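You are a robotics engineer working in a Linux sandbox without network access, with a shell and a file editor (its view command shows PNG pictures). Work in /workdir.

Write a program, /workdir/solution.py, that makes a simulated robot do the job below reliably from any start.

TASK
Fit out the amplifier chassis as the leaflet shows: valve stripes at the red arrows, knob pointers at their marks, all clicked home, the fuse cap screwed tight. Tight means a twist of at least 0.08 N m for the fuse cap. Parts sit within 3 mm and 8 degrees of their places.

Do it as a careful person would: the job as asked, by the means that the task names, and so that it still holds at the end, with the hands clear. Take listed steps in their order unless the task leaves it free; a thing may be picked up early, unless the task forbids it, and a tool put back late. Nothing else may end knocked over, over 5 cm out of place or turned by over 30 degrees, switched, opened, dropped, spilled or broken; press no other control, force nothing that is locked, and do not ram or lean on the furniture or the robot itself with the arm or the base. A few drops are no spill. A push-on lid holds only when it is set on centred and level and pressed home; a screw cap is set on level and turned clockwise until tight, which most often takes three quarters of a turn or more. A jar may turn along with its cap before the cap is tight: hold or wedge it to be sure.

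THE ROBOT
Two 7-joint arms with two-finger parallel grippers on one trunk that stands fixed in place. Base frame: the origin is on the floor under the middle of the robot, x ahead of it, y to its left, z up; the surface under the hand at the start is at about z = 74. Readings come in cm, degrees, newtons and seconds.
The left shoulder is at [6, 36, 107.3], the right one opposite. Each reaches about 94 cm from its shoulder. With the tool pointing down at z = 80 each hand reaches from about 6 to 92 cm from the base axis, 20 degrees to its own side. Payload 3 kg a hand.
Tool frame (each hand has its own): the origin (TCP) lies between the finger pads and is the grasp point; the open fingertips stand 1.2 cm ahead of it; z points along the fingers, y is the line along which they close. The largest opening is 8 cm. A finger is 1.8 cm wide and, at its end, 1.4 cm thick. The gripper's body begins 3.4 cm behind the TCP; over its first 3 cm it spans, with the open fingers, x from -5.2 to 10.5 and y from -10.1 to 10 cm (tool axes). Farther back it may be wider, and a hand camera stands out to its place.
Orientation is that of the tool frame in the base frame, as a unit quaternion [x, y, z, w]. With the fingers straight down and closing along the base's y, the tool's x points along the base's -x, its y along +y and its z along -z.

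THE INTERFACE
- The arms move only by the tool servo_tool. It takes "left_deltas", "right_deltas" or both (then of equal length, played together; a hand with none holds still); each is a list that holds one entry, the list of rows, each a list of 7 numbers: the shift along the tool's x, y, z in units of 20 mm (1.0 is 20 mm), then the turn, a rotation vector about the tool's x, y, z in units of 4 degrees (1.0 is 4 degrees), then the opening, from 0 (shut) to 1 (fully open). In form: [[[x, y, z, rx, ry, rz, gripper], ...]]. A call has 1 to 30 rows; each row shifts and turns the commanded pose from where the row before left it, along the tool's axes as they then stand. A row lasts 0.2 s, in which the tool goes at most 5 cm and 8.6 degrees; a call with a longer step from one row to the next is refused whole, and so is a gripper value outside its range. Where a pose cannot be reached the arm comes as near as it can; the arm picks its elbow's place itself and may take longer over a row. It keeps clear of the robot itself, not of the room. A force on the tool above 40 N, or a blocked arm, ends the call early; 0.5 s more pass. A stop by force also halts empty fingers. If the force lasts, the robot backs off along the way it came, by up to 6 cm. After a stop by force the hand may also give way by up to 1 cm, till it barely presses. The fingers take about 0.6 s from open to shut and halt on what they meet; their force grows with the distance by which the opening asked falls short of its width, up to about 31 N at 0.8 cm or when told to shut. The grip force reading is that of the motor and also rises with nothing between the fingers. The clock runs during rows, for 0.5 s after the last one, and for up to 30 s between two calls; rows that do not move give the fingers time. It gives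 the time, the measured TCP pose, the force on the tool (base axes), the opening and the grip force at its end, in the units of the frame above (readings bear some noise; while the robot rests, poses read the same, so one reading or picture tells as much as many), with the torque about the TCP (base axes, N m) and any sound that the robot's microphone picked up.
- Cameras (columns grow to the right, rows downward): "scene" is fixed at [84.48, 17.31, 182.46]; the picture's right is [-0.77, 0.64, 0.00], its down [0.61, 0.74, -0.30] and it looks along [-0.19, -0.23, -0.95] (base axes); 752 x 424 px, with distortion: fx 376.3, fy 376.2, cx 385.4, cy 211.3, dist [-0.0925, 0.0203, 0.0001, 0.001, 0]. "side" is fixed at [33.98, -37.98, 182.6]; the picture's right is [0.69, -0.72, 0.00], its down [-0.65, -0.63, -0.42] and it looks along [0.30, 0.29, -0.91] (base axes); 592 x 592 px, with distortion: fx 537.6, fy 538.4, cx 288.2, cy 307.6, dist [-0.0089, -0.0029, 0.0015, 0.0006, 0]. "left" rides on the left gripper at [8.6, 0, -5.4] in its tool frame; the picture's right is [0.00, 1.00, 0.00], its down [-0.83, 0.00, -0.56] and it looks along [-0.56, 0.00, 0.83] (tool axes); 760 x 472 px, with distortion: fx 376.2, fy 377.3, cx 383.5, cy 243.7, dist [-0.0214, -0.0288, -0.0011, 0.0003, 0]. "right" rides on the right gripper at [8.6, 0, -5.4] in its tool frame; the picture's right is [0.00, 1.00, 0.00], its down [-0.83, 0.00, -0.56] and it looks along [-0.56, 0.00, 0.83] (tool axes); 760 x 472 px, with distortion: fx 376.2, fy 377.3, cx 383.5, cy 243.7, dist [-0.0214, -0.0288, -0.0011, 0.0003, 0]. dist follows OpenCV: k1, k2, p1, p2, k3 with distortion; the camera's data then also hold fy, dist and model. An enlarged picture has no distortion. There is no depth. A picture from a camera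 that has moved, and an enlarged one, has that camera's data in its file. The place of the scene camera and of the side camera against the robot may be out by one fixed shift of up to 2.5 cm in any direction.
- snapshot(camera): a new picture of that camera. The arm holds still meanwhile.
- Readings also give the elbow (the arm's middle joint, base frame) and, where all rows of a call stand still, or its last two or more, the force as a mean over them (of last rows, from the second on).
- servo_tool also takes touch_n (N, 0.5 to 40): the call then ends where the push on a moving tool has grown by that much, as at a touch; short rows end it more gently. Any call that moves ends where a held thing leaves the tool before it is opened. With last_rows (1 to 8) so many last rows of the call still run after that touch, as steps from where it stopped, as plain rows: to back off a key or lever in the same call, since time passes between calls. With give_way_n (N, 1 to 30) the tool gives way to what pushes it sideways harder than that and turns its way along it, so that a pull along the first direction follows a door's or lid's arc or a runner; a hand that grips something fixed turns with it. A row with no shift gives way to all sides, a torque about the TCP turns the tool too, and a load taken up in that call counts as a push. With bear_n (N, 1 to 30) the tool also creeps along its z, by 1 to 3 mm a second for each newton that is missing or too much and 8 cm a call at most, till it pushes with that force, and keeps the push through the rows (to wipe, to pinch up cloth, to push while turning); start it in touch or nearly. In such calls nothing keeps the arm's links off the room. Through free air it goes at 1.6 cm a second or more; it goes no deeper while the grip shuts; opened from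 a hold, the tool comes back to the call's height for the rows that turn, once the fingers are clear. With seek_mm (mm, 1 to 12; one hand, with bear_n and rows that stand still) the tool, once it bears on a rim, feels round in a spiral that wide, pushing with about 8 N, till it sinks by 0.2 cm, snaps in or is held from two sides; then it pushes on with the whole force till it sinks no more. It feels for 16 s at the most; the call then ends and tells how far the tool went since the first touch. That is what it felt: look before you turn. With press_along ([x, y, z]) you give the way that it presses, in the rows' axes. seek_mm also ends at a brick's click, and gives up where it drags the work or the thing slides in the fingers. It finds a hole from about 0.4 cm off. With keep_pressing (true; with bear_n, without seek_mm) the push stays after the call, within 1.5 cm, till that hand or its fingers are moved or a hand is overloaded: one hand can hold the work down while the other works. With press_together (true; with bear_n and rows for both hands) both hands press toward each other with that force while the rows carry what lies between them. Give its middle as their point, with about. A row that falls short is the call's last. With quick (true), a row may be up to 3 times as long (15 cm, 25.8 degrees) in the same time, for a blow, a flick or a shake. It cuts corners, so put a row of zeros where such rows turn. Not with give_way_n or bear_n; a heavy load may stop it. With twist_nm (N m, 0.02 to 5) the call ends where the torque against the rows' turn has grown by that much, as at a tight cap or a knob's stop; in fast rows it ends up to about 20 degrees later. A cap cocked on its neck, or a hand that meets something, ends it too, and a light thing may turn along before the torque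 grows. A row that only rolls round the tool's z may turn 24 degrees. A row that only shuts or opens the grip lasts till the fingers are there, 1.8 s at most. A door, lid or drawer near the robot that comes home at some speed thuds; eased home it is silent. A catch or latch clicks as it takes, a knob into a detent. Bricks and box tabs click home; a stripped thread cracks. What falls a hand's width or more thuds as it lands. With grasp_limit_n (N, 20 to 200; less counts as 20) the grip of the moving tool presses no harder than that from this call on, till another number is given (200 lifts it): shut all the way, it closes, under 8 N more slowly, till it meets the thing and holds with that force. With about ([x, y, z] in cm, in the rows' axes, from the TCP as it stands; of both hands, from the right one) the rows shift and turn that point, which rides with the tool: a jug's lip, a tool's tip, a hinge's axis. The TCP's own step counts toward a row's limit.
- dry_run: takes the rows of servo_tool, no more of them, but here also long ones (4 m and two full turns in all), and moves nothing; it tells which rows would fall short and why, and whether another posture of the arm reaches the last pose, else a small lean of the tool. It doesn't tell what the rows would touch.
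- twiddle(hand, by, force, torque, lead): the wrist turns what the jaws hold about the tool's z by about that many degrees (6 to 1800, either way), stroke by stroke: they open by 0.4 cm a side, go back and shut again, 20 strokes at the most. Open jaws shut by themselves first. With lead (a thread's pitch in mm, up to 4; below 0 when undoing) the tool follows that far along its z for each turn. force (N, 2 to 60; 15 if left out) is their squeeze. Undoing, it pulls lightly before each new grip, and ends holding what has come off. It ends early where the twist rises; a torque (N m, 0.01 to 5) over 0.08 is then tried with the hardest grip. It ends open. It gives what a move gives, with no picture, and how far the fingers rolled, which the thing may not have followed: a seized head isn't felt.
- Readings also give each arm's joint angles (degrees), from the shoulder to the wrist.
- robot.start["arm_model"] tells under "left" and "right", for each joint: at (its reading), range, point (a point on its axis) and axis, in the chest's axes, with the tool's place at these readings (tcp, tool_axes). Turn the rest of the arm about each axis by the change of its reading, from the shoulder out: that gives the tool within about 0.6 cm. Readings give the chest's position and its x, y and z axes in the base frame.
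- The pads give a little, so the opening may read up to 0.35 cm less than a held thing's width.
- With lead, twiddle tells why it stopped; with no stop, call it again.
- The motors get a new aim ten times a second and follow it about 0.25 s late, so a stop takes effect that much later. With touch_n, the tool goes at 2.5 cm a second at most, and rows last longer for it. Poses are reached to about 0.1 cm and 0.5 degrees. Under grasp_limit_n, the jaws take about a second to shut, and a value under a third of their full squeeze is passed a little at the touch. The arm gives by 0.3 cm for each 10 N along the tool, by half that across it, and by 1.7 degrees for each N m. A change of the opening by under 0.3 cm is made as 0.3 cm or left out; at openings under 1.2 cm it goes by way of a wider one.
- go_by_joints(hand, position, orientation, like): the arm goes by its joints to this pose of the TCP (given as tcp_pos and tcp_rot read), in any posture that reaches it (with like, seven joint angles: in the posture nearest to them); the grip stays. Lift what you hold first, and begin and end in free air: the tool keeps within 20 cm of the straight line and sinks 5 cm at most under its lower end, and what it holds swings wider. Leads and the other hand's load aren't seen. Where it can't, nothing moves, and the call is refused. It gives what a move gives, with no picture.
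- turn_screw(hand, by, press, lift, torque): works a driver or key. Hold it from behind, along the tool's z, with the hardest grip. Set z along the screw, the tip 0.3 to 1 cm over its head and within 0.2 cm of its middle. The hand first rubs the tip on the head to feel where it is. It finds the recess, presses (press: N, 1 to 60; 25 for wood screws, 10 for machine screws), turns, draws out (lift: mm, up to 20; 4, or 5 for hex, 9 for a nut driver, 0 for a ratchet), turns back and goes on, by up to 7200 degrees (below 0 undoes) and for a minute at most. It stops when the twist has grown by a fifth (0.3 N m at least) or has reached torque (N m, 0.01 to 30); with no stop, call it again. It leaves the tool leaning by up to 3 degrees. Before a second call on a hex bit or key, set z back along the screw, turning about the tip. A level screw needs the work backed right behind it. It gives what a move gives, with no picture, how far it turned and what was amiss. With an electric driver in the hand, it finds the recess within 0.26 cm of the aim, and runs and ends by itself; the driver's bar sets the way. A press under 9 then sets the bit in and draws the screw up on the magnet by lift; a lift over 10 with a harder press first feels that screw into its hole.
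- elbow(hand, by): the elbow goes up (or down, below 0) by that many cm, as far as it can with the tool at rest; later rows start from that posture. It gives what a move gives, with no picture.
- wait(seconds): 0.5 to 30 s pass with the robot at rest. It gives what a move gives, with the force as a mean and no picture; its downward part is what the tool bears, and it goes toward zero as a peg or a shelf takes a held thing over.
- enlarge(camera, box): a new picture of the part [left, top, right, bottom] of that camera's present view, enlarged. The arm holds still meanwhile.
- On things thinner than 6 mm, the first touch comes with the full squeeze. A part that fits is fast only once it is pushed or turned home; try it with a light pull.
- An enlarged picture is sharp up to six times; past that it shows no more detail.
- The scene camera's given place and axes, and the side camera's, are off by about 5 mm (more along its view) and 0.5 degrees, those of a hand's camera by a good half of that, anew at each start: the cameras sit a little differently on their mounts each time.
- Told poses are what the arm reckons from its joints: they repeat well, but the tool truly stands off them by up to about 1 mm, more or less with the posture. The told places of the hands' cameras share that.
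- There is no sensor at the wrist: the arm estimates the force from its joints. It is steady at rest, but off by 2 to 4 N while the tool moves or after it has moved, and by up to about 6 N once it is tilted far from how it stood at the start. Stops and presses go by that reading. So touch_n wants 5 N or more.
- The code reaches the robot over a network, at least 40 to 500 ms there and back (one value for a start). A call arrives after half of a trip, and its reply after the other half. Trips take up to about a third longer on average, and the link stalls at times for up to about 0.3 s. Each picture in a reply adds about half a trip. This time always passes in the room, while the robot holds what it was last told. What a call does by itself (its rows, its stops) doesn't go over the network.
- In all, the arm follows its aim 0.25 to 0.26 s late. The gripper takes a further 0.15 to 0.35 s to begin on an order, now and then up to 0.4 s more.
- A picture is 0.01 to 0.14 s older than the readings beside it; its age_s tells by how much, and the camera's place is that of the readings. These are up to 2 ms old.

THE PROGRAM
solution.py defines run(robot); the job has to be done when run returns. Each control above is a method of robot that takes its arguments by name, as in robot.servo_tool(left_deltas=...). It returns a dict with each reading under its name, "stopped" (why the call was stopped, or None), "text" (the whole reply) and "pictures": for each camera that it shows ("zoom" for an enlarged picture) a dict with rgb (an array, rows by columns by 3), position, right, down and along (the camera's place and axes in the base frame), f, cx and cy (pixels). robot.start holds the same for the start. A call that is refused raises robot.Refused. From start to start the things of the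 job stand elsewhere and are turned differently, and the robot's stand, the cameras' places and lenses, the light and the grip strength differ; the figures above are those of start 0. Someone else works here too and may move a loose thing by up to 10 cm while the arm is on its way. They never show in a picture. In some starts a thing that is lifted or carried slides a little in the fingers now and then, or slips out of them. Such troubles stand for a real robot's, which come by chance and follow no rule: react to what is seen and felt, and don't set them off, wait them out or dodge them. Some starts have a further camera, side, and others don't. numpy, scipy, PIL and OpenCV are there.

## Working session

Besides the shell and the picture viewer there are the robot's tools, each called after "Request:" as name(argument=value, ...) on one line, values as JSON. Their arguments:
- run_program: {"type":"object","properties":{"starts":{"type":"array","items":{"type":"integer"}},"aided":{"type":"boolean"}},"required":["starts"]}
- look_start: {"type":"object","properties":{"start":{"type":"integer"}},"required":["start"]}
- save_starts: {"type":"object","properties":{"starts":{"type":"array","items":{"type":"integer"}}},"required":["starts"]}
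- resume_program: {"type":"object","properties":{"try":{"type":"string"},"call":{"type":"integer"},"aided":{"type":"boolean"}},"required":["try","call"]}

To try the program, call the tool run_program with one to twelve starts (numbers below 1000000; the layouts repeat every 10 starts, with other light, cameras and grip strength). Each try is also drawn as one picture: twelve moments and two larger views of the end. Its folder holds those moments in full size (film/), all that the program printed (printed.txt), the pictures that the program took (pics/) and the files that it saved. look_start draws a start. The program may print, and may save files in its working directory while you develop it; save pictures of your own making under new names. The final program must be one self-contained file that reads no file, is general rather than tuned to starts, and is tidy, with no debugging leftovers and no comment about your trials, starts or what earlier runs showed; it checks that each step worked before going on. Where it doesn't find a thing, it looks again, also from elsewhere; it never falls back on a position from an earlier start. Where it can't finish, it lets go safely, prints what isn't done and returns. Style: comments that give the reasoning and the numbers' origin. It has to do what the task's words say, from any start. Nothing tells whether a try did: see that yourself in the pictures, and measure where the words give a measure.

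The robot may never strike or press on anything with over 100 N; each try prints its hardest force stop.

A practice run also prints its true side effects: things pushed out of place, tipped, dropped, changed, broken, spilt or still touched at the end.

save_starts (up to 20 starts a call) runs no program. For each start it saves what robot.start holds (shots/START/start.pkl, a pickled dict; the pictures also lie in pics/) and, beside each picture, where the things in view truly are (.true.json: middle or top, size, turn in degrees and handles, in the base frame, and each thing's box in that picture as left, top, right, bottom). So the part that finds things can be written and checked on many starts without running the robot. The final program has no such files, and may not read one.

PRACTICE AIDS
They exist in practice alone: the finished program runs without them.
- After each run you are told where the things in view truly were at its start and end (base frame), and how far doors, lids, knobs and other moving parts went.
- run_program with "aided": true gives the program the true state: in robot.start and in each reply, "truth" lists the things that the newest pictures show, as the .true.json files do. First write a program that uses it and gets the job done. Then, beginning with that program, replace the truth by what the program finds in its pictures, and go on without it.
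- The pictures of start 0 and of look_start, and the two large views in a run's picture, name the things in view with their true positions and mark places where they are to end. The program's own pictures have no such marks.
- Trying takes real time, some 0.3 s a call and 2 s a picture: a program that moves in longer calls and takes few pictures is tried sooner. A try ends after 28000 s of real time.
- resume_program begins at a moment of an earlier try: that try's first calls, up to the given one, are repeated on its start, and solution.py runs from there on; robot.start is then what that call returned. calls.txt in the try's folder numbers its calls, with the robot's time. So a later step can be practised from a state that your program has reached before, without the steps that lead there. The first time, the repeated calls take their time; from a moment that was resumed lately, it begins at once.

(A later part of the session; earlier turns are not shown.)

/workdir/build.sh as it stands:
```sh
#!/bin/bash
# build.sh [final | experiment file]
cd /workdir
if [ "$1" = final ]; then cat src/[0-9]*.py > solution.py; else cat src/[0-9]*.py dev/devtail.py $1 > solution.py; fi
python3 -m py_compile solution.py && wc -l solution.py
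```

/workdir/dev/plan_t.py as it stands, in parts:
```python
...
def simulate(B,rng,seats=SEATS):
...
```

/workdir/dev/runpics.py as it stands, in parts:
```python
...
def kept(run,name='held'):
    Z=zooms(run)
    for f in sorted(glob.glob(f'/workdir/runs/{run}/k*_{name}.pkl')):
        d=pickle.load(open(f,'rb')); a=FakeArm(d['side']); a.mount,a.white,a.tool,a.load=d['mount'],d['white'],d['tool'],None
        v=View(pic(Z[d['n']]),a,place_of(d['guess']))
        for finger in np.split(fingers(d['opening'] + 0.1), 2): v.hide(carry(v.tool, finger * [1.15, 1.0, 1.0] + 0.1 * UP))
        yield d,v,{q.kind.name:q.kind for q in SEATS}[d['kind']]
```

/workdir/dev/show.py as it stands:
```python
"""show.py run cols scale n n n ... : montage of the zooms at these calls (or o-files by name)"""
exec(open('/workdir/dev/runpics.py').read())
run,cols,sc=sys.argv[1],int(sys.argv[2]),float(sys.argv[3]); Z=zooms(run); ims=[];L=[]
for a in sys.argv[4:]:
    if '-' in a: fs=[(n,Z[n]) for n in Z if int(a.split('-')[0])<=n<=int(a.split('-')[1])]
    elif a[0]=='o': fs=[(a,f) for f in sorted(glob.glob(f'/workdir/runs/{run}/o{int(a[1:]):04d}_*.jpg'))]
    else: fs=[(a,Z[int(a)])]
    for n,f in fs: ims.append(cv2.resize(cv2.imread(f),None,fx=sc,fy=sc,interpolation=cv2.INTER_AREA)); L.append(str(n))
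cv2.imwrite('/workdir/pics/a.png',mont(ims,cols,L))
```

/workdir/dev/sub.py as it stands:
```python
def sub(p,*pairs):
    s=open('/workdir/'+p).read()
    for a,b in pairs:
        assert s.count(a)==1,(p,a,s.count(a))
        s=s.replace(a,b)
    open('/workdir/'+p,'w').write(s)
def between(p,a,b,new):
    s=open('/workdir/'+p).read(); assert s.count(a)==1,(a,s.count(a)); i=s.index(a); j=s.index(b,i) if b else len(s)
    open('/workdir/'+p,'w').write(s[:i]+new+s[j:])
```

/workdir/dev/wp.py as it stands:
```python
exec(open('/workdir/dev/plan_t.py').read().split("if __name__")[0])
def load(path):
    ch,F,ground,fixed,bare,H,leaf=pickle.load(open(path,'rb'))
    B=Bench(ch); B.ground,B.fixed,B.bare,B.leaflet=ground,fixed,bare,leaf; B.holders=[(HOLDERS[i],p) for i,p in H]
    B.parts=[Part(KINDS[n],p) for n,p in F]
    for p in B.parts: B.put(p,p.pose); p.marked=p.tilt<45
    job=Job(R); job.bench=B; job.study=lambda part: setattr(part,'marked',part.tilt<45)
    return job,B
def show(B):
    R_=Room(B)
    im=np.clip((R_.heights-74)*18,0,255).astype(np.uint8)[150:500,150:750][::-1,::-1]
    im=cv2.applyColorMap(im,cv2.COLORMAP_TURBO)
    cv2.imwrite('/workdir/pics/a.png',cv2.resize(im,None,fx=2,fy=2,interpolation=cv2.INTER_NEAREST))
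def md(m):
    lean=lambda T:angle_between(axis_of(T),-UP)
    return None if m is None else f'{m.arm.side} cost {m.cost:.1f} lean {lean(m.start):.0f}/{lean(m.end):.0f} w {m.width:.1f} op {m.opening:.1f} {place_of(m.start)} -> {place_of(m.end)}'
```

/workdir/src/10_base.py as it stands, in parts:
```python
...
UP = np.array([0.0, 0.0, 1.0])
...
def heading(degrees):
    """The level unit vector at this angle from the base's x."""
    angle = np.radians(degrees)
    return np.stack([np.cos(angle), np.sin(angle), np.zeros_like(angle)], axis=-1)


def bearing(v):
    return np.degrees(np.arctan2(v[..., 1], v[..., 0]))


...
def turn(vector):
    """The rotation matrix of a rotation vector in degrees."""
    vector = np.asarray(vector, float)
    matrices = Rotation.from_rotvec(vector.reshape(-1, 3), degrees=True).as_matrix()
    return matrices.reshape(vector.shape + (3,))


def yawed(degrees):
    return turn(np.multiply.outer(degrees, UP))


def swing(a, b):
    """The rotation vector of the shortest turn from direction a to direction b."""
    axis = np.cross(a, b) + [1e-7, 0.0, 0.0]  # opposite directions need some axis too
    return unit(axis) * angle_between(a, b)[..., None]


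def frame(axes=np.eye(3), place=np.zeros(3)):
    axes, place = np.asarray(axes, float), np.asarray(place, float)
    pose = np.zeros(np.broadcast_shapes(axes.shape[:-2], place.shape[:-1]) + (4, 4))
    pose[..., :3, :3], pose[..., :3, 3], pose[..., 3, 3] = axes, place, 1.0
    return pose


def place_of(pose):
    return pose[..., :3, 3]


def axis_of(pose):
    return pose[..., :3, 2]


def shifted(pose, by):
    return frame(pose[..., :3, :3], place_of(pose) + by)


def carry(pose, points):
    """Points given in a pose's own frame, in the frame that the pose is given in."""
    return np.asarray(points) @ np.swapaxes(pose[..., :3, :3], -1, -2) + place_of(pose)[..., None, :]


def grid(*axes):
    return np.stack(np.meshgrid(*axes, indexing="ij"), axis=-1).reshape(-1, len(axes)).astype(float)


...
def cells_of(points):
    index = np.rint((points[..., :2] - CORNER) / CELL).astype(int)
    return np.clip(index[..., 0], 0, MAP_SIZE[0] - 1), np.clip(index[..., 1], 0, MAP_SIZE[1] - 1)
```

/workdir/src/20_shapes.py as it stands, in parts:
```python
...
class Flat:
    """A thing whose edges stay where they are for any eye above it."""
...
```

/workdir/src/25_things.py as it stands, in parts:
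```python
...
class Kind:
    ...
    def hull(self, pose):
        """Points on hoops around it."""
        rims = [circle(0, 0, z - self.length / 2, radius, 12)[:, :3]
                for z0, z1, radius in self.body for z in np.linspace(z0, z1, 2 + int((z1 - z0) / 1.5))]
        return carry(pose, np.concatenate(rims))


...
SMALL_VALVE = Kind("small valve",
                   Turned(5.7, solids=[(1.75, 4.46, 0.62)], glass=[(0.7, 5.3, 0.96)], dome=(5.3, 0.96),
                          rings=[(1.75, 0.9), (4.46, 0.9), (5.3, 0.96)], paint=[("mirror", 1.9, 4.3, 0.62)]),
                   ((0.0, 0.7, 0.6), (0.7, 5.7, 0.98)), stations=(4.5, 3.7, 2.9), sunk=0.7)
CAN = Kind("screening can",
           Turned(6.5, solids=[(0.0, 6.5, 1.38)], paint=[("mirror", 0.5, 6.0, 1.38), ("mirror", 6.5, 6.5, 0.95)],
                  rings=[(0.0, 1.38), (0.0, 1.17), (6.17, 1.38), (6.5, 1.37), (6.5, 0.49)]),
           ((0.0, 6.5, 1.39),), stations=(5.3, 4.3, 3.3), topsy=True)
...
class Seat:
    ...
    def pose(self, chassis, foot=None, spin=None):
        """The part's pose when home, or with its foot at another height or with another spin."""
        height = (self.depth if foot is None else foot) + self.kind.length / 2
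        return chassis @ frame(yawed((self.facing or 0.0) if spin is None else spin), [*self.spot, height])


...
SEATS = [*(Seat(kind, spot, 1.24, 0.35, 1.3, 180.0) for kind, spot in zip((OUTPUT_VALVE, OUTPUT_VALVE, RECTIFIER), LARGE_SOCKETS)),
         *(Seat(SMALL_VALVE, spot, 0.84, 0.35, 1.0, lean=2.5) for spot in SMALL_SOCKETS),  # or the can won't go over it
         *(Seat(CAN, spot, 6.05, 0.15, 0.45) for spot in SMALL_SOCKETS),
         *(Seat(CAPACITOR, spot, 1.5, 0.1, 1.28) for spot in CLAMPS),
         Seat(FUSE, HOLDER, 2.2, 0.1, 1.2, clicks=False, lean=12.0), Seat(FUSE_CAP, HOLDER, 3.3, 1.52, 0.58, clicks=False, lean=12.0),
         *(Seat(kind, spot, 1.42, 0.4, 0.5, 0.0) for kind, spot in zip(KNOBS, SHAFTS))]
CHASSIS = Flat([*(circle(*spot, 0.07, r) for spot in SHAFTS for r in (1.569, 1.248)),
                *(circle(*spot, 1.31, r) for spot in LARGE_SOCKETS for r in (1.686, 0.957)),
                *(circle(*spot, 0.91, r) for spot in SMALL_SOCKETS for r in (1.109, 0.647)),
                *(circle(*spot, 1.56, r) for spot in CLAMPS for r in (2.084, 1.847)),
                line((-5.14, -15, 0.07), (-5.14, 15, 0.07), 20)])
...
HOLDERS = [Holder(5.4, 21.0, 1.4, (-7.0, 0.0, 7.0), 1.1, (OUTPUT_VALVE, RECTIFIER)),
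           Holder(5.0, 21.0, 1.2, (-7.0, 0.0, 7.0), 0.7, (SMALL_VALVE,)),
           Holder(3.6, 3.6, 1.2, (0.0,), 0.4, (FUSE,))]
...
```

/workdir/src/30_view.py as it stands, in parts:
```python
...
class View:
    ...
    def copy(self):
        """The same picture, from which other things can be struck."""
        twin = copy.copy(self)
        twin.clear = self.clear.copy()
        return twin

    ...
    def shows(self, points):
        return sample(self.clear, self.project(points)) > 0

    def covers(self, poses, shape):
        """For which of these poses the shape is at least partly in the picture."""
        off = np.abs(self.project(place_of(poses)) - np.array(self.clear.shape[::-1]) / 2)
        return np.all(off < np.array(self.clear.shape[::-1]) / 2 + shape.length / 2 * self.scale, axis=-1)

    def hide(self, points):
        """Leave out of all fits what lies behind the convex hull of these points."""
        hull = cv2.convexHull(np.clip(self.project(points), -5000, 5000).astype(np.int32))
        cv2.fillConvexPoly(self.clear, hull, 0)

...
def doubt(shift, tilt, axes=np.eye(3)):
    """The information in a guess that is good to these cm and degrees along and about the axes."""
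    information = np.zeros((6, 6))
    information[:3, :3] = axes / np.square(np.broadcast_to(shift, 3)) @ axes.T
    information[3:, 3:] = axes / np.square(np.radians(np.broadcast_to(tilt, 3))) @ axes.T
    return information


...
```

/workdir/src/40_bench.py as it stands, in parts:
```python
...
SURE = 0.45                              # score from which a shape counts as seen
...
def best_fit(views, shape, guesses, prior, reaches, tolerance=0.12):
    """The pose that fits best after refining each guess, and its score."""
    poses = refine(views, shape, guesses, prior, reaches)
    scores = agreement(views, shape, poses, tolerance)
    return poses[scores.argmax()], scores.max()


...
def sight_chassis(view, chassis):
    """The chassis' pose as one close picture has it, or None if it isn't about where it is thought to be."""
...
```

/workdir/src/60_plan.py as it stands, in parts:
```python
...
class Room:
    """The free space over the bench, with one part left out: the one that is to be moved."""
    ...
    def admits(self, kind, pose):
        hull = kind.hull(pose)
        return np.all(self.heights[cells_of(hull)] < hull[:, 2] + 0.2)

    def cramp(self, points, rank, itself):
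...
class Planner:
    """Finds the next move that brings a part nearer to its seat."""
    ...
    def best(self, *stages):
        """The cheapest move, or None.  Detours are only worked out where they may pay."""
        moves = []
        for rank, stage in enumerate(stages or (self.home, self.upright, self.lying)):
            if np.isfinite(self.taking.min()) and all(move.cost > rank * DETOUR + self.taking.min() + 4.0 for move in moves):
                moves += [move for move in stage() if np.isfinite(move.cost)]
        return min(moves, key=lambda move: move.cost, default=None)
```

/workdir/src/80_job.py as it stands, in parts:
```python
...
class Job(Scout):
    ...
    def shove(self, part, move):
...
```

```bash
cd /workdir && export OMP_NUM_THREADS=1 && cat dev/plan_t.py | head -60; cat > /tmp/t1.py <<'EOF'
exec(open('/workdir/dev/wp.py').read())
job,B=load('runs/032_start29/world_233.pkl')
print([(HOLDERS.index(h),place_of(p),bearing(p[:3,0])) for h,p in B.holders], place_of(B.chassis))
p=[p for p in B.parts if p.kind is SMALL_VALVE and not p.seat][0]
print(p.place,axis_of(p.pose))
pl=Planner(B,job.arms,p,SEATS[5]); print(pl.taking.min(), md(pl.best()), md(pl.shove()))
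R_=Room(B); c=cells_of(p.place)
im=np.clip((R_.heights-74)*40,0,255).astype(np.uint8)[c[0]-60:c[0]+60,c[1]-80:c[1]+100][::-1,::-1]
cv2.imwrite('/workdir/pics/a.png',cv2.resize(cv2.applyColorMap(im,cv2.COLORMAP_TURBO),None,fx=6,fy=6,interpolation=cv2.INTER_NEAREST))
EOF
python3 /tmp/t1.py; ls runs/032_start29/pics | tail -75 | head -0; python3 dev/show.py 032_start29 2 1 229-233; cp pics/a.png pics/b.png; python3 /tmp/t1.py >/dev/null
```

```text
exec(open("/workdir/dev/env.py").read())
import pickle
np.set_printoptions(precision=1,suppress=True,linewidth=200)
KINDS={q.kind.name:q.kind for q in SEATS}
class R: start=pickle.load(open(sorted(glob.glob('/workdir/shots/*/start.pkl'))[0],'rb'))
def world(s):
    ch,F,ground,fixed,bare,H,leaf=pickle.load(open(f'/workdir/dev/world{s}.pkl','rb'))
    B=Bench(ch); B.ground,B.fixed,B.bare,B.leaflet=ground,fixed,bare,leaf; B.holders=[(HOLDERS[i],p) for i,p in H]
    for h,p in B.holders: p[2,3]=B.table+MAT_HEIGHT+h.height
    B.parts=[Part(KINDS[n],p) for n,p in F]; return B
def simulate(B,rng,seats=SEATS):
    job=Job(R); job.bench=B; job.study=lambda part: setattr(part,'marked',part.tilt<45); out=[]
    for p in B.parts: p.pose=p.pose@frame(yawed(rng.uniform(0,360)))
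    for seat in seats:
        line=seat.kind.name[:8]+':'
        for hop in range(10):
            try: p,m=job.choose(seat)
            except Stuck:
                p=min((p for p in B.parts if p.kind is seat.kind and not p.seat),key=lambda p:p.tilt)
                line+=f' FAIL {p.place-place_of(B.chassis)} tilt {p.tilt:.0f}'; p.pose=seat.pose(B.chassis); p.seat=seat; break
            lean=lambda T:angle_between(axis_of(T),-UP)
            if p.kind is not seat.kind: line+=f' <{p.kind.name[:8]}{(p.place-place_of(B.chassis))[:2]}>'
            p.pose=m.pose
            if not m.width: line+=f' SHOVE{place_of(m.start)}{place_of(m.end)}'
            line+=f' {m.arm.side[0]}{lean(m.start):.0f}/{lean(m.end):.0f}'+('E' if m.width>4 else '')+('s' if m.opening-m.width<0.9 else '')+f'({m.cost:.0f})'+('_' if p.tilt>45 else '')
            if m.seat: p.seat=seat; p.pose=seat.pose(B.chassis); break
        out.append(line)
    return out
if __name__=='__main__':
  for s in map(int,sys.argv[1:]):
    t0=time.time(); B=world(s); have=[p.kind for p in B.parts]
    if len(have)<18: print('start',s,'incomplete'); continue
    print('start',s,' | '.join(simulate(B,np.random.default_rng(s),SEATS[:int(os.environ.get('N',18))])),round(time.time()-t0),flush=True)
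[(1, array([70.9, 19. , 75.9]), np.float64(179.92104882937542)), (2, array([ 70.9, -50. ,  76. ]), np.float64(0.07195689817244617)), (0, array([79.9, 19. , 76.1]), np.float64(-0.011670424576591669))] [ 71.5 -11.   79.3]
[75.1 12.3 75.7] [-0.3 -1.   0. ]
inf None None
```

View /workdir/pics/a.png

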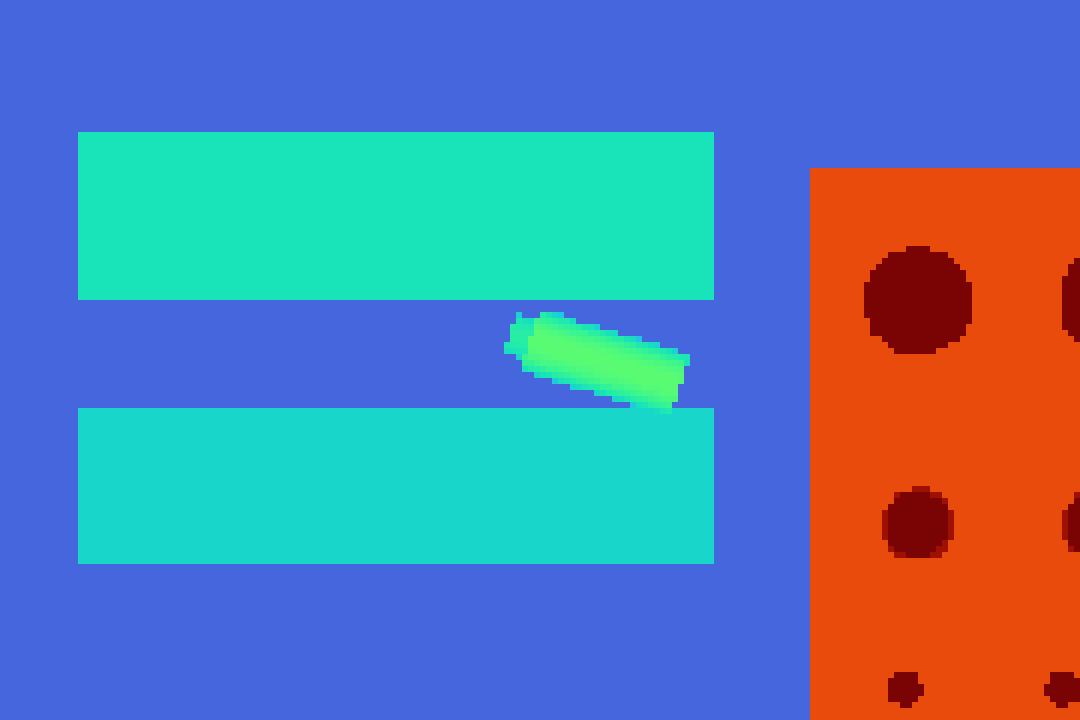

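View /workdir/pics/b.png

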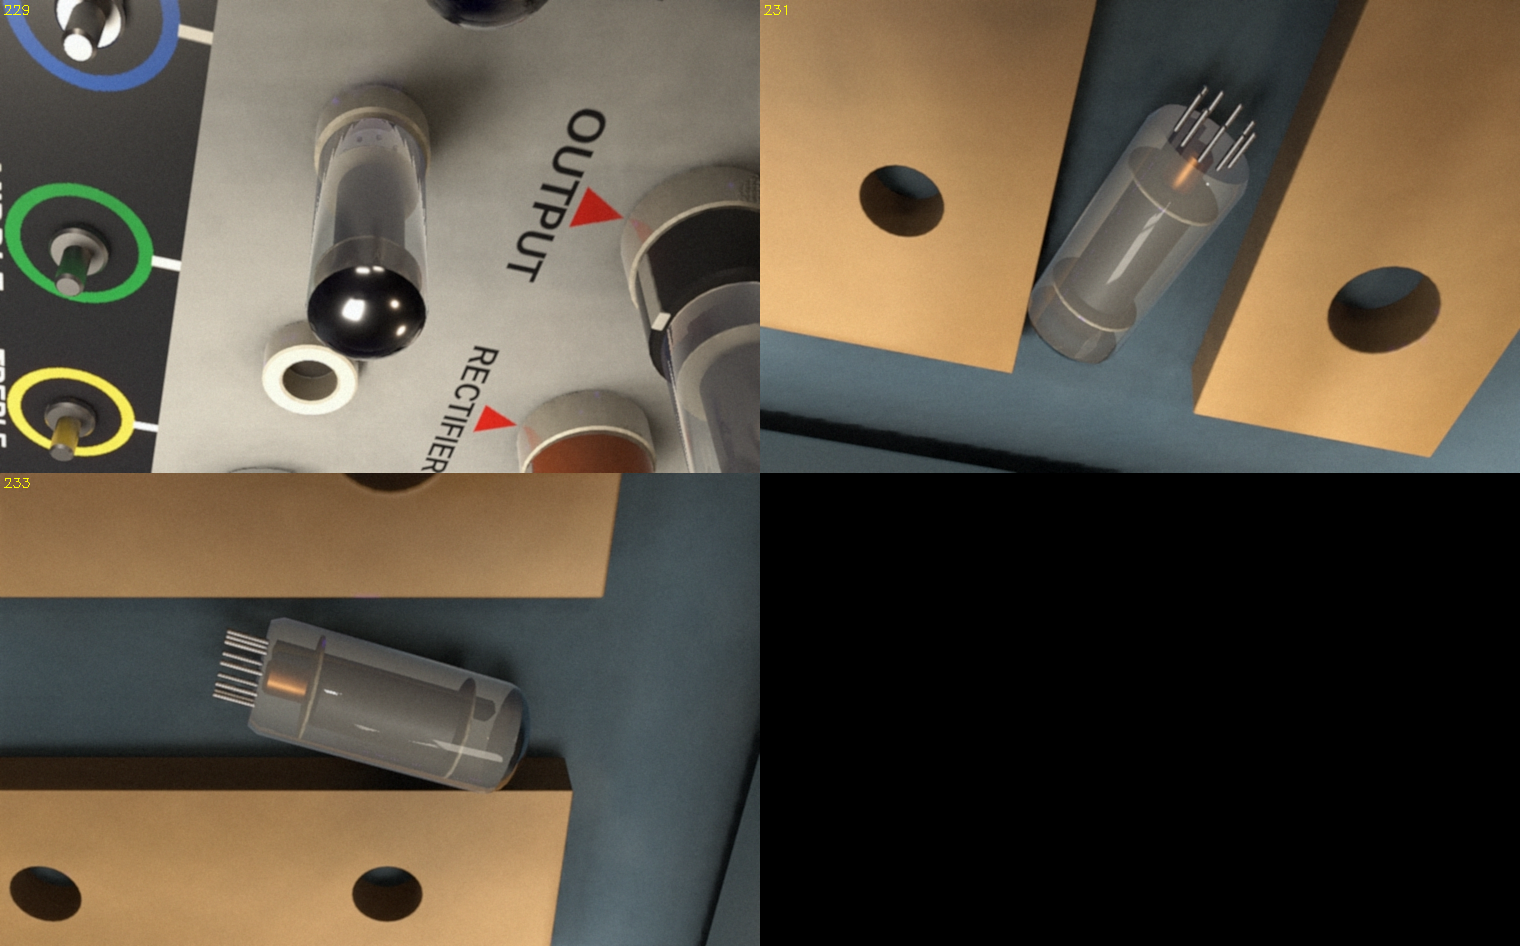

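```bash
cd /workdir && export OMP_NUM_THREADS=1 && python3 - <<'EOF'
exec(open('/workdir/dev/sub.py').read())
sub('src/60_plan.py',
 ("""        hull = kind.hull(pose)
        return np.all(self.heights[cells_of(hull)] < hull[:, 2] + 0.2)
""","""        \"\"\"Whether a part can be pushed to this pose.  It may brush a wall, which then guides it.\"\"\"
        core = kind.hull(pose @ np.diag([0.6, 0.6, 1.0, 1.0]))
        return np.all(self.heights[cells_of(core)] < core[:, 2])
"""))
EOF
./build.sh; cat dev/env.py; cat > /tmp/t2.py <<'EOF'
exec(open('/workdir/dev/wp.py').read())
rng=np.random.default_rng(0)
for k in range(int(sys.argv[1])):
    job,B=load('runs/032_start29/world_233.pkl')
    p=[p for p in B.parts if p.kind is SMALL_VALVE and not p.seat][0]
    if k:
        a=rng.uniform(-19,19); room=1.9-0.98-2.4*abs(np.sin(np.radians(a)))+0.1
        p.pose=frame(turn(swing(UP,heading(-90+a))),[75.3+rng.uniform(-1,1)*max(room,0.05),12.2+rng.normal()*0.4,75.74+rng.normal()*0.04])
    t0=time.time(); print(p.place,round(bearing(axis_of(p.pose))),simulate(B,rng,SEATS[5:6]),round(time.time()-t0),flush=True)
EOF
python3 /tmp/t2.py 14
```

```text
2219 solution.py
import sys,glob,time; sys.path.insert(0,'/workdir/dev')
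from data import load,RUNS
from mont import mont
for f in sorted(glob.glob('/workdir/src/[0-9]*.py')): exec(compile(open(f).read(),f,'exec'))
class FakeArm:
    def __init__(s,side): s.side=side; s.mount=np.eye(4); s.white=np.ones(3); s.tool=None
def views_of(s):
    M,T=load(s); arms={k:FakeArm(k) for k in('left','right')}; V=[]
    for m in M:
        v=View(m['pic'],arms[m['side']],m['target']); v.tag=m['tag']; v.tool=m['tool']; v.file=m['file']; v.target=m['target']
        for sg in(-1,1): v.hide(carry(m['tool'],np.r_[corners((-1.1,1.1),(sg*3.9,sg*5.6),(1.35,-1)),corners((-1.3,1.3),(sg*3.9,sg*7),(-3.5,-2))]))
        V.append(v)
    return V,T,arms
def draw(v,items,gain=1.0):
    im=np.ascontiguousarray((255*np.clip(v.rgb[:,:,::-1]*gain/255.,0,1)**0.8).astype(np.uint8))
    for shape,pose,*c in items:
        X,T,w=v.outline(shape,pose[None])
        for u in v.project(X[0][w[0]>0]):
            if abs(u).max()<3000: cv2.circle(im,(int(u[0]*16),int(u[1]*16)),20,c[0] if c else (0,255,0),-1,cv2.LINE_AA,4)
    return im
def crop(v,im,X,cm,size=260):
    u=v.project(np.array([X]))[0]; h=cm*v.f/norm(X-place_of(v.camera))/2; k=size/(2*h)
    return cv2.warpAffine(im,np.array([[k,0,-(u[0]-h)*k],[0,k,-(u[1]-h)*k]]),(size,size),flags=cv2.INTER_AREA if k<1 else cv2.INTER_CUBIC)
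import os; DEBUG=os.environ.get('DEBUG')
[75.1 12.3 75.7] -107 ['small va: SHOVE[75.3  7.9 76.6][75.3 14.6 76.6] l10/10s(20)_ l0/0E(46)_ l45/45(19) r8/8(2)'] 13
[75.2 12.1 75.8] -98 ['small va: SHOVE[75.3  7.7 76.7][75.3 13.4 76.7] l15/15s(14)_ l0/10E(38)_ l45/45(19) r8/8(2)'] 15
[75.  12.7 75.8] -87 ['small va: SHOVE[75.1  8.3 76.7][75.1 14.  76.7] l5/5s(11)_ l0/10E(36)_ l30/60(17) r8/8(2)'] 16
[75.4 12.3 75.7] -106 ['small va: SHOVE[75.3  7.9 76.8][75.2 14.6 76.8] l16/16s(21)_ l0/10E(42)_ l45/45(19) r8/8(2)'] 14
[75.7 11.7 75.8] -93 ['small va: SHOVE[74.9  7.1 76.8][74.9 13.8 76.8] l25/25s(16)_ l0/10E(38)_ l30/60(17) r8/8(2)'] 16
[76.1 11.9 75.8] -92 ['small va: SHOVE[75.2  7.3 76.5][75.2 14.  76.5] l18/18s(17)_ l0/10E(41)_ l30/60(17) r8/8(2)'] 15
[75.1 12.3 75.7] -104 ['small va: SHOVE[75.3  7.9 76.7][75.3 14.6 76.7] l11/11s(19)_ l0/10E(42)_ l45/45(19) r8/8(2)'] 14
[75.2 12.6 75.7] -109 ['small va: SHOVE[75.3  8.3 76.6][75.3 15.  76.6] l5/5s(19)_ l0/0E(46)_ l45/45(19) r8/8(2)'] 13
[74.8 12.2 75.8] -97 ['small va: SHOVE[75.4  7.8 76.7][75.4 14.5 76.7] l11/11s(14)_ l0/10E(37)_ l30/60(17) r8/8(2)'] 15
[75.3 12.2 75.7] -72 ['small va: SHOVE[75.2  7.9 76.6][75.2 14.6 76.6] l10/10s(20)_ l0/0E(45)_ l30/60(17) r8/8(2)'] 14
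[75.3 12.4 75.7] -76 ['small va: SHOVE[75.3  8.  76.5][75.3 13.7 76.5] l14/14s(16)_ l0/10E(38)_ l30/60(17) r8/8(2)'] 14
[76.3 11.7 75.7] -90 ['small va: SHOVE[75.3  7.1 76.5][75.4 13.8 76.5] l25/25s(16)_ l0/10E(41)_ l30/60(17) r7/8(2)'] 16
[75.1 12.3 75.7] -79 ['small va: SHOVE[75.2  7.9 76.6][75.2 13.6 76.6] l10/10s(15)_ l0/10E(38)_ l30/60(17) r8/8(2)'] 16
[75.3 12.8 75.8] -74 ['small va: SHOVE[75.3  8.4 76.8][75.3 15.1 76.8] l14/14s(19)_ l0/10E(41)_ l30/60(17) r8/8(2)'] 14
```

```bash
cd /workdir && export OMP_NUM_THREADS=1 && sed -n '/=== 13 /,/chassis isn/p' runs/032_start20/printed.txt | grep -v "touch_n" | cut -c1-200; ls runs/032_start20/o0*chassis*; python3 dev/show.py 032_start20 2 1 688-690 o714; grep -h "chassis #" runs/03[12]_start*/printed.txt | awk '{n=$4; if(n<100) print}' | head -70 | cut -c1-70 | paste - - 
```

```text
=== 13 red knob #676 t=1950 real=1363
  study #676-680 red knob views 2 score 0.98/0.69 [ 53.57 -35.05  75.68] tilt 0.0/-124 spin 50.2 marked True moved [-0.01 -0.03 -0.  ]  | truth red pointer knob [53.6, -35.0, 75.7] tilt 0 yaw -40.0
  move #680 right cost 12.2 lean 0/0 w 2.3 op 4.3 from [ 53.57 -35.05  76.78] to [59.2  11.93 81.68] SEAT
  hover #682 score 0.91 shift [ 0.04  0.01 -0.  ]
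  gripped #685 o=2.19 hold [-0.   -0.    1.04]
  held #688 score 0.92 shift [ 0.   -0.02  0.  ] spin 0.3 at [59.44 11.91 82.89] | truth red pointer knob [59.4, 12.0, 82.9] tilt 1 yaw -90.0
  chassis #688 n 53 (array([-0.08,  0.47,  0.  ]), 0.66)
  press #690 ok False above 1.04 off [0.06 0.02]
  press #693 ok False above 1.03 off [-0.04  0.05]
  press #696 ok False above 1.04 off [-0.03 -0.01]
  press #699 ok False above 1.02 off [ 0.04 -0.05]
  press #702 ok False above 1.02 off [-0.03  0.04]
  press #705 ok False above 1.00 off [-0.03  0.01]
  press #708 ok False above 1.02 off [ 0.04 -0.03]
  press #711 ok False above 1.03 off [0.05 0.06]
  held #714 score 0.91 shift [-0.01  0.02 -0.02] spin 0.3 at [59.09 12.18 82.92] | truth red pointer knob [59.1, 12.3, 83.0] tilt 0 yaw -90.0
  chassis #714 n 56 None
Trouble: the chassis isn't where it was.
runs/032_start20/o0714_chassis.jpg
  chassis #340 n 78 (array([ 0.06, -0.1 , -0.01]), 0.88)	  chassis #515 n 80 (array([ 0.01,  0.06, -0.  ]), 0.87)
  chassis #579 n 70 (array([-0.01, -0.02,  0.01]), 0.88)	  chassis #631 n 48 (array([ 0.07,  0.01, -0.  ]), 0.89)
  chassis #655 n 62 (array([-0.18,  0.16, -0.02]), 0.78)	  chassis #707 n 66 (array([-0.07,  0.08, -0.01]), 0.79)
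  chassis #856 n 62 (array([ 0.04, -0.07, -0.  ]), 0.89)	  chassis #108 n 70 (array([ 0.08, -0.01,  0.01]), 0.88)
  chassis #233 n 88 (array([ 0.02,  0.  , -0.01]), 0.84)	  chassis #452 n 24 (array([0., 0., 0.]), 0.83)
  chassis #479 n 48 (array([0.08, 0.04, 0.  ]), 0.82)	  chassis #683 n 68 (array([0.07, 0.  , 0.  ]), 0.87)
  chassis #702 n 67 (array([-0.  , -0.01, -0.  ]), 0.9)	  chassis #756 n 64 (array([-0.09,  0.04, -0.01]), 0.89)
  chassis #831 n 55 (array([-0.13, -0.04, -0.  ]), 0.89)	  chassis #868 n 54 (array([ 0.03,  0.08, -0.01]), 0.87)
  chassis #266 n 26 (array([0., 0., 0.]), 0.85)	  chassis #329 n 74 (array([ 0.  , -0.  , -0.01]), 0.87)
  chassis #442 n 99 (array([-0.01,  0.  ,  0.  ]), 0.85)	  chassis #463 n 30 (array([ 0.01, -0.04,  0.  ]), 0.88)
  chassis #505 n 60 (array([0.02, 0.02, 0.  ]), 0.89)	  chassis #559 n 63 (array([-0.05, -0.04, -0.01]), 0.89)
  chassis #580 n 42 (array([-0.06, -0.02, -0.  ]), 0.88)	  chassis #623 n 57 (array([ 0.04,  0.06, -0.01]), 0.8)
  chassis #664 n 64 (array([-0.03, -0.02, -0.01]), 0.88)	  chassis #689 n 68 (array([ 0.05,  0.02, -0.01]), 0.85)
  chassis #357 n 99 (array([-0.03,  0.02, -0.01]), 0.88)	  chassis #593 n 50 (array([0.  , 0.01, 0.  ]), 0.85)
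  chassis #616 n 73 (array([-0.01, -0.03,  0.  ]), 0.88)	  chassis #638 n 65 (array([0.01, 0.02, 0.  ]), 0.88)
  chassis #688 n 53 (array([-0.08,  0.47,  0.  ]), 0.66)	  chassis #714 n 56 None
  chassis #743 n 91 (array([-0.04, -0.  ,  0.  ]), 0.88)	  chassis #846 n 63 (array([0.03, 0.  , 0.  ]), 0.88)
  chassis #871 n 60 (array([ 0.1 ,  0.03, -0.  ]), 0.87)	  chassis #898 n 58 (array([0.02, 0.05, 0.  ]), 0.85)
  chassis #949 n 49 (array([-0.01,  0.02, -0.  ]), 0.88)	  chassis #987 n 66 (array([-0.09, -0.05,  0.  ]), 0.86)
  chassis #473 n 59 (array([ 0.06,  0.04, -0.  ]), 0.89)	  chassis #570 n 62 (array([-0.01, -0.01, -0.  ]), 0.89)
  chassis #664 n 66 (array([-0.03,  0.02, -0.  ]), 0.88)	  chassis #690 n 76 (array([-0.03,  0.05, -0.01]), 0.87)
  chassis #711 n 67 (array([0.16, 0.01, 0.01]), 0.88)	  chassis #868 n 71 (array([-0.02, -0.03,  0.01]), 0.84)
  chassis #569 n 82 (array([ 0.  ,  0.16, -0.01]), 0.87)	  chassis #611 n 65 (array([-0.02, -0.08,  0.01]), 0.9)
  chassis #662 n 67 (array([-0.02, -0.07,  0.  ]), 0.88)	  chassis #702 n 60 (array([0.05, 0.1 , 0.  ]), 0.8)
  chassis #723 n 94 (array([-0.04, -0.04, -0.01]), 0.78)	  chassis #768 n 61 (array([ 0.01,  0.05, -0.  ]), 0.83)
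  chassis #792 n 48 (array([-0.1 , -0.06,  0.  ]), 0.87)	  chassis #150 n 78 (array([ 0.04,  0.1 , -0.01]), 0.88)
  chassis #275 n 84 (array([-0.04, -0.04, -0.  ]), 0.89)	  chassis #460 n 70 (array([0.01, 0.01, 0.  ]), 0.89)
  chassis #510 n 69 (array([-0.03, -0.02, -0.  ]), 0.9)	  chassis #561 n 66 (array([ 0.01,  0.02, -0.  ]), 0.89)
  chassis #606 n 71 (array([-0.03,  0.07,  0.  ]), 0.85)	  chassis #653 n 46 (array([ 0.02, -0.03, -0.  ]), 0.85)
  chassis #679 n 74 (array([-0.02, -0.01, -0.  ]), 0.87)	  chassis #738 n 90 (array([-0.01, -0.  ,  0.  ]), 0.82)
  chassis #738 n 77 (array([ 0.05, -0.05,  0.  ]), 0.87)	  chassis #220 n 90 (array([ 0.02,  0.01, -0.01]), 0.82)
  chassis #272 n 86 (array([-0.03, -0.01, -0.  ]), 0.88)	
```

View /workdir/pics/a.png

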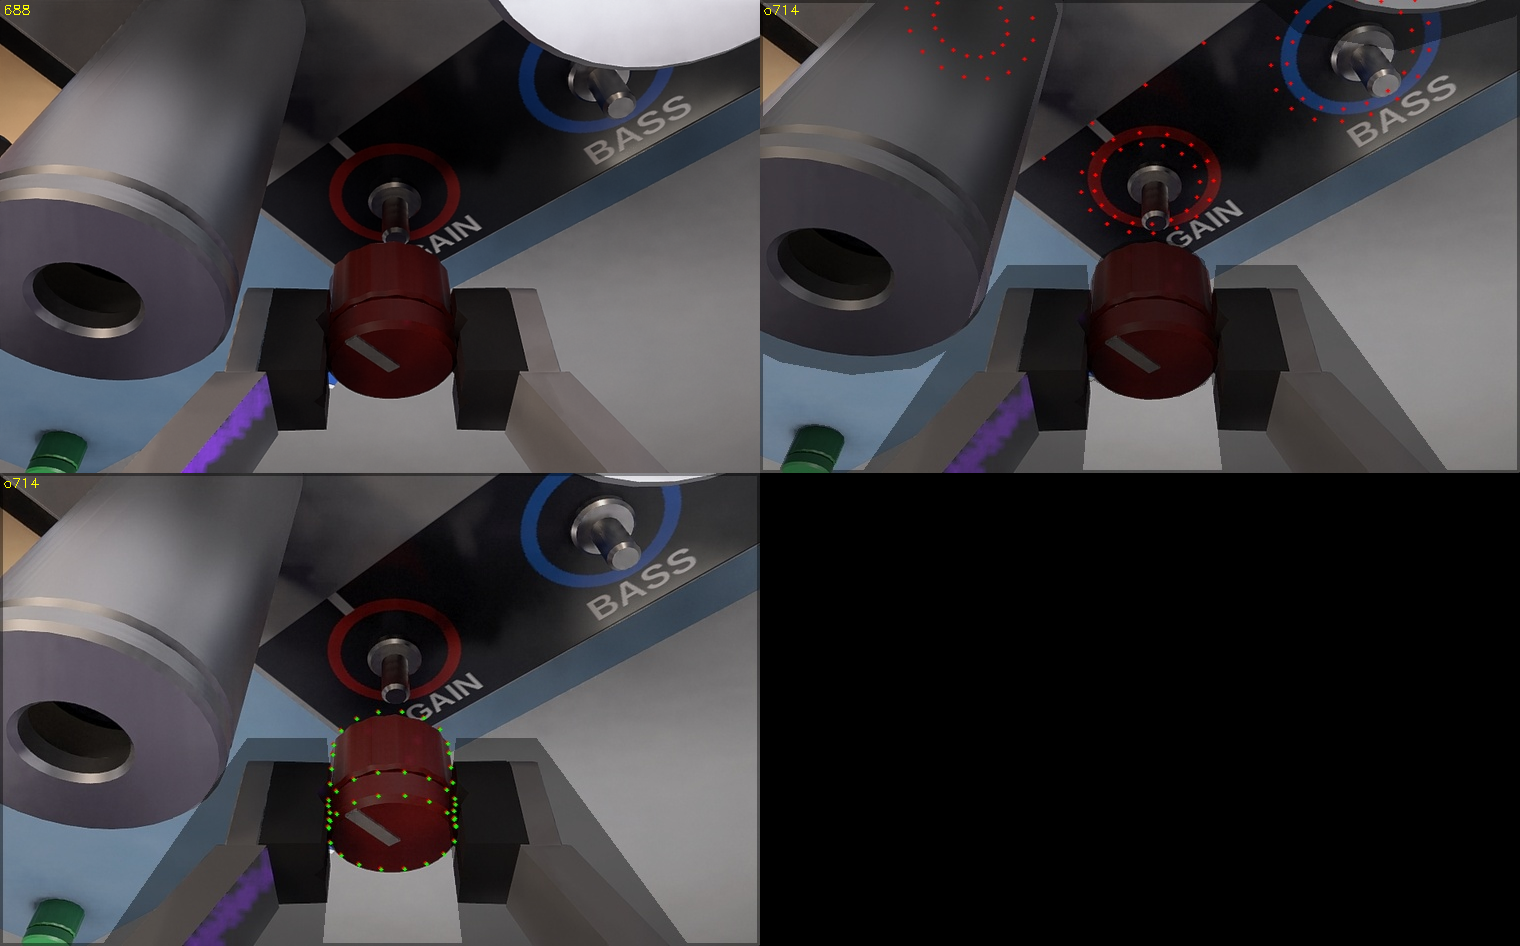

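```bash
cd /workdir && export OMP_NUM_THREADS=1 && cat src/20_shapes.py; cat dev/held_t.py | head -30
```

```text
# ---------------------------------------------------------------------------------------------
# Shapes.  Each one tells which edges and which coloured patches an eye at a given place sees.
# ---------------------------------------------------------------------------------------------

# Colours as (hue, its tolerance, least and most saturation, least and most lightness).  Hue and
# saturation are the angle and length of (log R/G, log B/G) after white balance; lightness is the
# log of the brightness over that of the surroundings.  The limits hold nine tenths of each paint.
PAINTS = {"red": (0, 22, 0.35, 9, -9, 9), "orange": (-43, 20, 0.45, 9, -9, 9), "yellow": (-80, 15, 0.4, 9, -9, 9),
          "green": (-150, 25, 0.35, 9, -9, 9), "blue": (130, 17, 0.36, 9, -9, 9), "mat": (143, 18, 0.14, 0.4, -9, 9),
          "wood": (-57, 16, 0.24, 0.55, -9, 9), "grey": (0, 999, -9, 0.25, -9, 9), "dark": (0, 999, -9, 0.5, -9, -0.3),
          "cream": (0, 999, -9, 0.18, 0.2, 9), "mirror": (0, 999, -9, 0.42, -9, 9)}
COLOURS = list(PAINTS)


def circle(x, y, z, radius, count=16):
    """Points on a level circle, each with the direction of the edge there."""
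    angles = (np.arange(count) + 0.5) * 360.0 / count
    return np.c_[[x, y, z] + radius * heading(angles), heading(angles + 90.0)]


def line(a, b, count=12):
    a, b = np.asarray(a, float), np.asarray(b, float)
    shares = (np.arange(count)[:, None] + 0.5) / count
    return np.c_[a + shares * (b - a), np.tile(unit(b - a), (count, 1))]


def rectangle(x, y, z, spacing=1.0):
    loop = [(x[0], y[0], z), (x[1], y[0], z), (x[1], y[1], z), (x[0], y[1], z)]
    return np.concatenate([line(a, b, max(3, int(norm(np.subtract(a, b)) / spacing)))
                           for a, b in zip(loop, loop[1:] + loop[:1])])


class Flat:
    """A thing whose edges stay where they are for any eye above it."""
    sinks = False

    def __init__(self, edges, paint=()):
        self.wire = np.concatenate(edges)
        self.length = 2 * norm(self.wire[:, :3]).max()
        self.colours = np.array([COLOURS.index(colour) for colour, spots in paint for _ in spots], int)
        self.spots = np.array([spot for _, spots in paint for spot in spots], float).reshape(-1, 3)

    def edges(self, eyes):
        wire = np.broadcast_to(self.wire, (len(eyes),) + self.wire.shape)
        return wire[..., :3], wire[..., 3:], np.ones(wire.shape[:2])

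    def patches(self, eyes):
        spots = np.broadcast_to(self.spots, (len(eyes),) + self.spots.shape)
        return spots, self.colours, np.ones(spots.shape[:2])


class Turned:
    """A body of revolution.  Its frame is at its middle, with z towards the end that goes up.

    Heights are given from its foot.  solids and glass: (from, to, radius) of opaque and of clear
    cylinders; rings: (height, radius) of visible circles; dome: (height, radius) of the base of a
    round top; paint: (colour, from, to, radius) of a wall, or of a face where from equals to.
    One that sinks is partly hidden by the hole or clamp that it stands in.
    """

    def __init__(self, length, solids, rings, paint, glass=(), dome=None, sinks=False):
        self.length, self.dome, self.sinks = length, dome, sinks
        self.solids = list(solids)
        if dome:  # the cylinder inside the dome stands for it where it hides things
            self.solids.append((dome[0], (dome[0] + length) / 2, 0.86 * dome[1]))
        self.walls = np.array([(z, r, min(1.0, (z1 - z0) / 2.0)) for z0, z1, r in [*solids, *glass]
                               for z in np.linspace(z0, z1, 2 * int(3 + z1 - z0) + 1)[1::2]])
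        self.rings = np.concatenate([circle(0, 0, z, r) for z, r in rings])
        spots = []
        for colour, z0, z1, r in paint:
            if z0 == z1:
                outward = UP if z0 > length / 2 else -UP
                spots += [(COLOURS.index(colour), *(r * side + z0 * UP), *outward, r * r)
                          for side in heading(np.array([45.0, 135.0, 225.0, 315.0]))]
            else:
                spots += [(COLOURS.index(colour), *(r * side + z * UP), *side, r * (z1 - z0) / 4)
                          for side in heading(np.array([-45.0, 0.0, 45.0])) for z in np.linspace(z0, z1, 7)[1::2]]
        self.spots = np.array(spots)

    def _facing(self, eyes):
        """Work in a frame at the foot that is spun so that the eye lies over its +x."""
        eye = np.c_[norm(eyes[:, :2]), np.zeros(len(eyes)), eyes[:, 2] + self.length / 2]
        return eye[:, None], frame(yawed(bearing(eyes)), -UP * self.length / 2)

    def _in_sight(self, points, eye):
        """False where the line from a point to the eye runs through one of the solids."""
        ray = eye - points
        rise = np.where(np.abs(ray[..., 2]) < 1e-6, 1e-6, ray[..., 2])
        nearest = -dot(points[..., :2], ray[..., :2]) / np.maximum(dot(ray[..., :2], ray[..., :2]), 1e-9)
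        clear = np.ones(ray.shape[:-1], bool)
        for z0, z1, radius in self.solids:
            a, b = (z0 + 0.02 - points[..., 2]) / rise, (z1 - 0.02 - points[..., 2]) / rise
            enter, leave = np.maximum(np.minimum(a, b), 0.0), np.maximum(a, b)
            share = np.clip(nearest, enter, np.maximum(enter, leave))[..., None]
            clear &= (leave <= enter) | (norm((points + share * ray)[..., :2]) > radius - 0.02)
        return clear

    def edges(self, eyes):
        eye, spun = self._facing(eyes)
        z, r, share = self.walls.T
        grazing = np.degrees(np.arccos(np.minimum(r / np.maximum(eye[..., 0], 1e-6), 1.0)))
        foreshortened = share * unit(eye)[..., 0] * (grazing > 0)
        pieces = [(r[:, None] * heading(side * grazing) + np.outer(z, UP), UP, foreshortened) for side in (-1, 1)]
        pieces.append((self.rings[:, :3], self.rings[:, 3:], np.ones((len(eyes), len(self.rings)))))
        if self.dome:
            # Squeezed along z the dome is part of a unit sphere, whose outline is a circle.
            base, radius = self.dome
            stretch = np.array([radius, radius, self.length - base])
            sight = (eye - base * UP) / stretch
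            far = norm(sight)[..., None]
            side = np.array([0.0, 1.0, 0.0])
            over = np.cross(sight / far, side)
            cos, sin = heading(np.linspace(20.0, 160.0, 8)).T[:2, :, None]
            rim = sight / far ** 2 + np.sqrt(1 - far ** -2.0) * (cos * side + sin * over)
            pieces.append((rim * stretch + base * UP, unit((cos * over - sin * side) * stretch), rim[..., 2] > 0))
        points, tangents = (np.concatenate([np.broadcast_to(p[k], p[2].shape + (3,)) for p in pieces], 1) for k in (0, 1))
        weights = np.concatenate([p[2] for p in pieces], 1) * self._in_sight(points, eye)
        return carry(spun, points), tangents @ np.swapaxes(spun[:, :3, :3], 1, 2), weights

    def patches(self, eyes):
        eye, spun = self._facing(eyes)
        points, outward, area = self.spots[:, 1:4], self.spots[:, 4:7], self.spots[:, 7]
        weights = area * np.maximum(dot(unit(eye - points), outward), 0.0) * self._in_sight(points, eye)
        return carry(spun, points), self.spots[:, 0].astype(int), weights
exec(open('/workdir/dev/runpics.py').read())
np.set_printoptions(precision=2,suppress=True,linewidth=200)
for run in sorted(os.path.basename(r) for r in glob.glob('/workdir/runs/0[23]*_start*') if len(glob.glob(r+'/k*held.pkl'))>5):
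    log={int(m[1]):(float(m[2]),np.array(m[3].split(),float),m[4]) for l in open(f'/workdir/runs/{run}/printed.txt') if (m:=re.match(r'  held #(\d+) score ([\d.]+) shift \[(.*?)\].*? at (.*)',l))}
    for d,v,kind in kept(run):
        s,sh,rest=log[d['n']]
        if norm(sh)<0.17 and s>0.45: continue
        slides = np.r_[0.0, np.linspace(-0.9, 1.8, 10)]; guess=d['guess']
        poses = refine([v], kind.shape, shifted(guess, np.outer(slides, -UP)), doubt((0.04, 0.1, 0.04), 0.4, v.tool[:3, :3]), (0.2, 0.12, 0.08))
        sc=agreement([v],kind.shape,poses); k=np.argmax(sc+0.12*(slides==0))
        t=min(d['truth'] or [], key=lambda t: norm(place_of(guess) - t['centre']), default=None)
        tr=np.array(t['centre'])-place_of(guess) if t and norm(place_of(guess)-t['centre'])<2 else None
        print(run[-9:],d['n'],kind.name[:9],f'zero {sc[0]:.2f} best {sc[k]:.2f} @ {slides[k]:.1f} d',place_of(poses[k])-place_of(guess),'truth',tr)
```

```bash
cd /workdir && export OMP_NUM_THREADS=1 && python3 - <<'EOF'
exec(open('/workdir/dev/sub.py').read())
between('src/40_bench.py','    # Its rings come in pairs 0.3 cm apart','\n\ndef fit_held','''    # What shows is fitted about its own middle.  Its rings come in pairs 0.3 cm apart, so the fit has to begin within half of that.
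    middle = wire[:, :3].mean(0)
    starts = shifted(chassis @ frame(place=middle), grid(*[np.linspace(-0.5, 0.5, 6)] * 2, [0.0]))
    pose, score = best_fit([view], Flat([wire - [*middle, 0.0, 0.0, 0.0]]), starts, doubt((0.3, 0.3, 0.04), (0.002, 0.002, 0.5)),
                           (0.2, 0.15, 0.12, 0.12, 0.1, 0.1), 0.08)
    return pose @ frame(place=-middle) if score > SURE else None
''')
EOF
sed -n '/^def sight_chassis/,/^def fit_held/p' src/40_bench.py; cat dev/runpics.py; cat > /tmp/t3.py <<'EOF'
exec(open('/workdir/dev/runpics.py').read())
np.set_printoptions(precision=2,suppress=True,linewidth=200)
for d,v,kind in kept('032_start20'):
    if d['n'] in (688,714):
        for y in(-1.05,-0.82):
            ch=frame(yawed(0.1),[66.53,y,79.28]); w=v.copy(); w.hide(kind.hull(d['guess']))
            for s in SEATS[6:9]: w.hide(CAN.hull(s.pose(ch)))
            wire = CHASSIS.wire[w.shows(carry(ch, CHASSIS.wire[:, :3]))]
            p=sight_chassis(w,ch); print(d['n'],len(wire),'covers',w.covers(ch,Flat([wire])),None if p is None else (place_of(p),bearing(p[:3,0])))
EOF
python3 /tmp/t3.py
```

```text
def sight_chassis(view, chassis):
    """The chassis' pose as one close picture has it, or None if it isn't about where it is thought to be."""
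    wire = CHASSIS.wire[view.shows(carry(chassis, CHASSIS.wire[:, :3]))]
    if len(wire) < 30:  # too little of it shows to tell
        return chassis
    # What shows is fitted about its own middle.  Its rings come in pairs 0.3 cm apart, so the fit has to begin within half of that.
    middle = wire[:, :3].mean(0)
    starts = shifted(chassis @ frame(place=middle), grid(*[np.linspace(-0.5, 0.5, 6)] * 2, [0.0]))
    pose, score = best_fit([view], Flat([wire - [*middle, 0.0, 0.0, 0.0]]), starts, doubt((0.3, 0.3, 0.04), (0.002, 0.002, 0.5)),
                           (0.2, 0.15, 0.12, 0.12, 0.1, 0.1), 0.08)
    return pose @ frame(place=-middle) if score > SURE else None


def fit_held(view, kind, guess):
exec(open("/workdir/dev/env.py").read())
import json,re
def zooms(run):
    """call number -> picture dict"""
    calls=[l.split() for l in open(f'/workdir/runs/{run}/calls.txt')]
    ns=[int(c[0]) for c in calls if 'enlarge' in c]
    fs=sorted(glob.glob(f'/workdir/runs/{run}/pics/*_zoom.png'),key=lambda f:int(os.path.basename(f).split('_')[0]))
    return dict(zip(ns,fs))
def pic(f):
    d=json.load(open(f[:-3]+'json')); d['rgb']=cv2.imread(f)[:,:,::-1].copy(); return d
import pickle
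def run_arms(run):
    A={}
    for f in sorted(glob.glob(f'/workdir/runs/{run}/k*.pkl')):
        d=pickle.load(open(f,'rb'))
        if d['side'] not in A: a=A[d['side']]=FakeArm(d['side']); a.mount,a.white,a.load=d['mount'],d['white'],None; a.lens=np.linalg.inv(d['tool'])@d['told']
    return A
def run_view(run,n,target,cache={}):
    if run not in cache: cache[run]=zooms(run),run_arms(run),{int(l.split()[0]):l for l in open(f'/workdir/runs/{run}/calls.txt')}
    Z,A,C=cache[run]; arm=A['left' if 'left' in C[n] else 'right']; v=View(pic(Z[n]),arm,np.asarray(target,float)); return v
def kept(run,name='held'):
    Z=zooms(run)
    for f in sorted(glob.glob(f'/workdir/runs/{run}/k*_{name}.pkl')):
        d=pickle.load(open(f,'rb')); a=FakeArm(d['side']); a.mount,a.white,a.tool,a.load=d['mount'],d['white'],d['tool'],None
        v=View(pic(Z[d['n']]),a,place_of(d['guess']))
        for finger in np.split(fingers(d['opening'] + 0.1), 2): v.hide(carry(v.tool, finger * [1.15, 1.0, 1.0] + 0.1 * UP))
        yield d,v,{q.kind.name:q.kind for q in SEATS}[d['kind']]
688 53 covers False (array([66.53, -1.05, 79.28]), np.float64(0.1075409566233924))
688 50 covers False (array([66.53, -1.05, 79.28]), np.float64(0.10493038988550366))
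714 60 covers False (array([66.52, -1.07, 79.28]), np.float64(0.10880985639586296))
714 56 covers False (array([66.52, -1.07, 79.28]), np.float64(0.10468406606992918))
```

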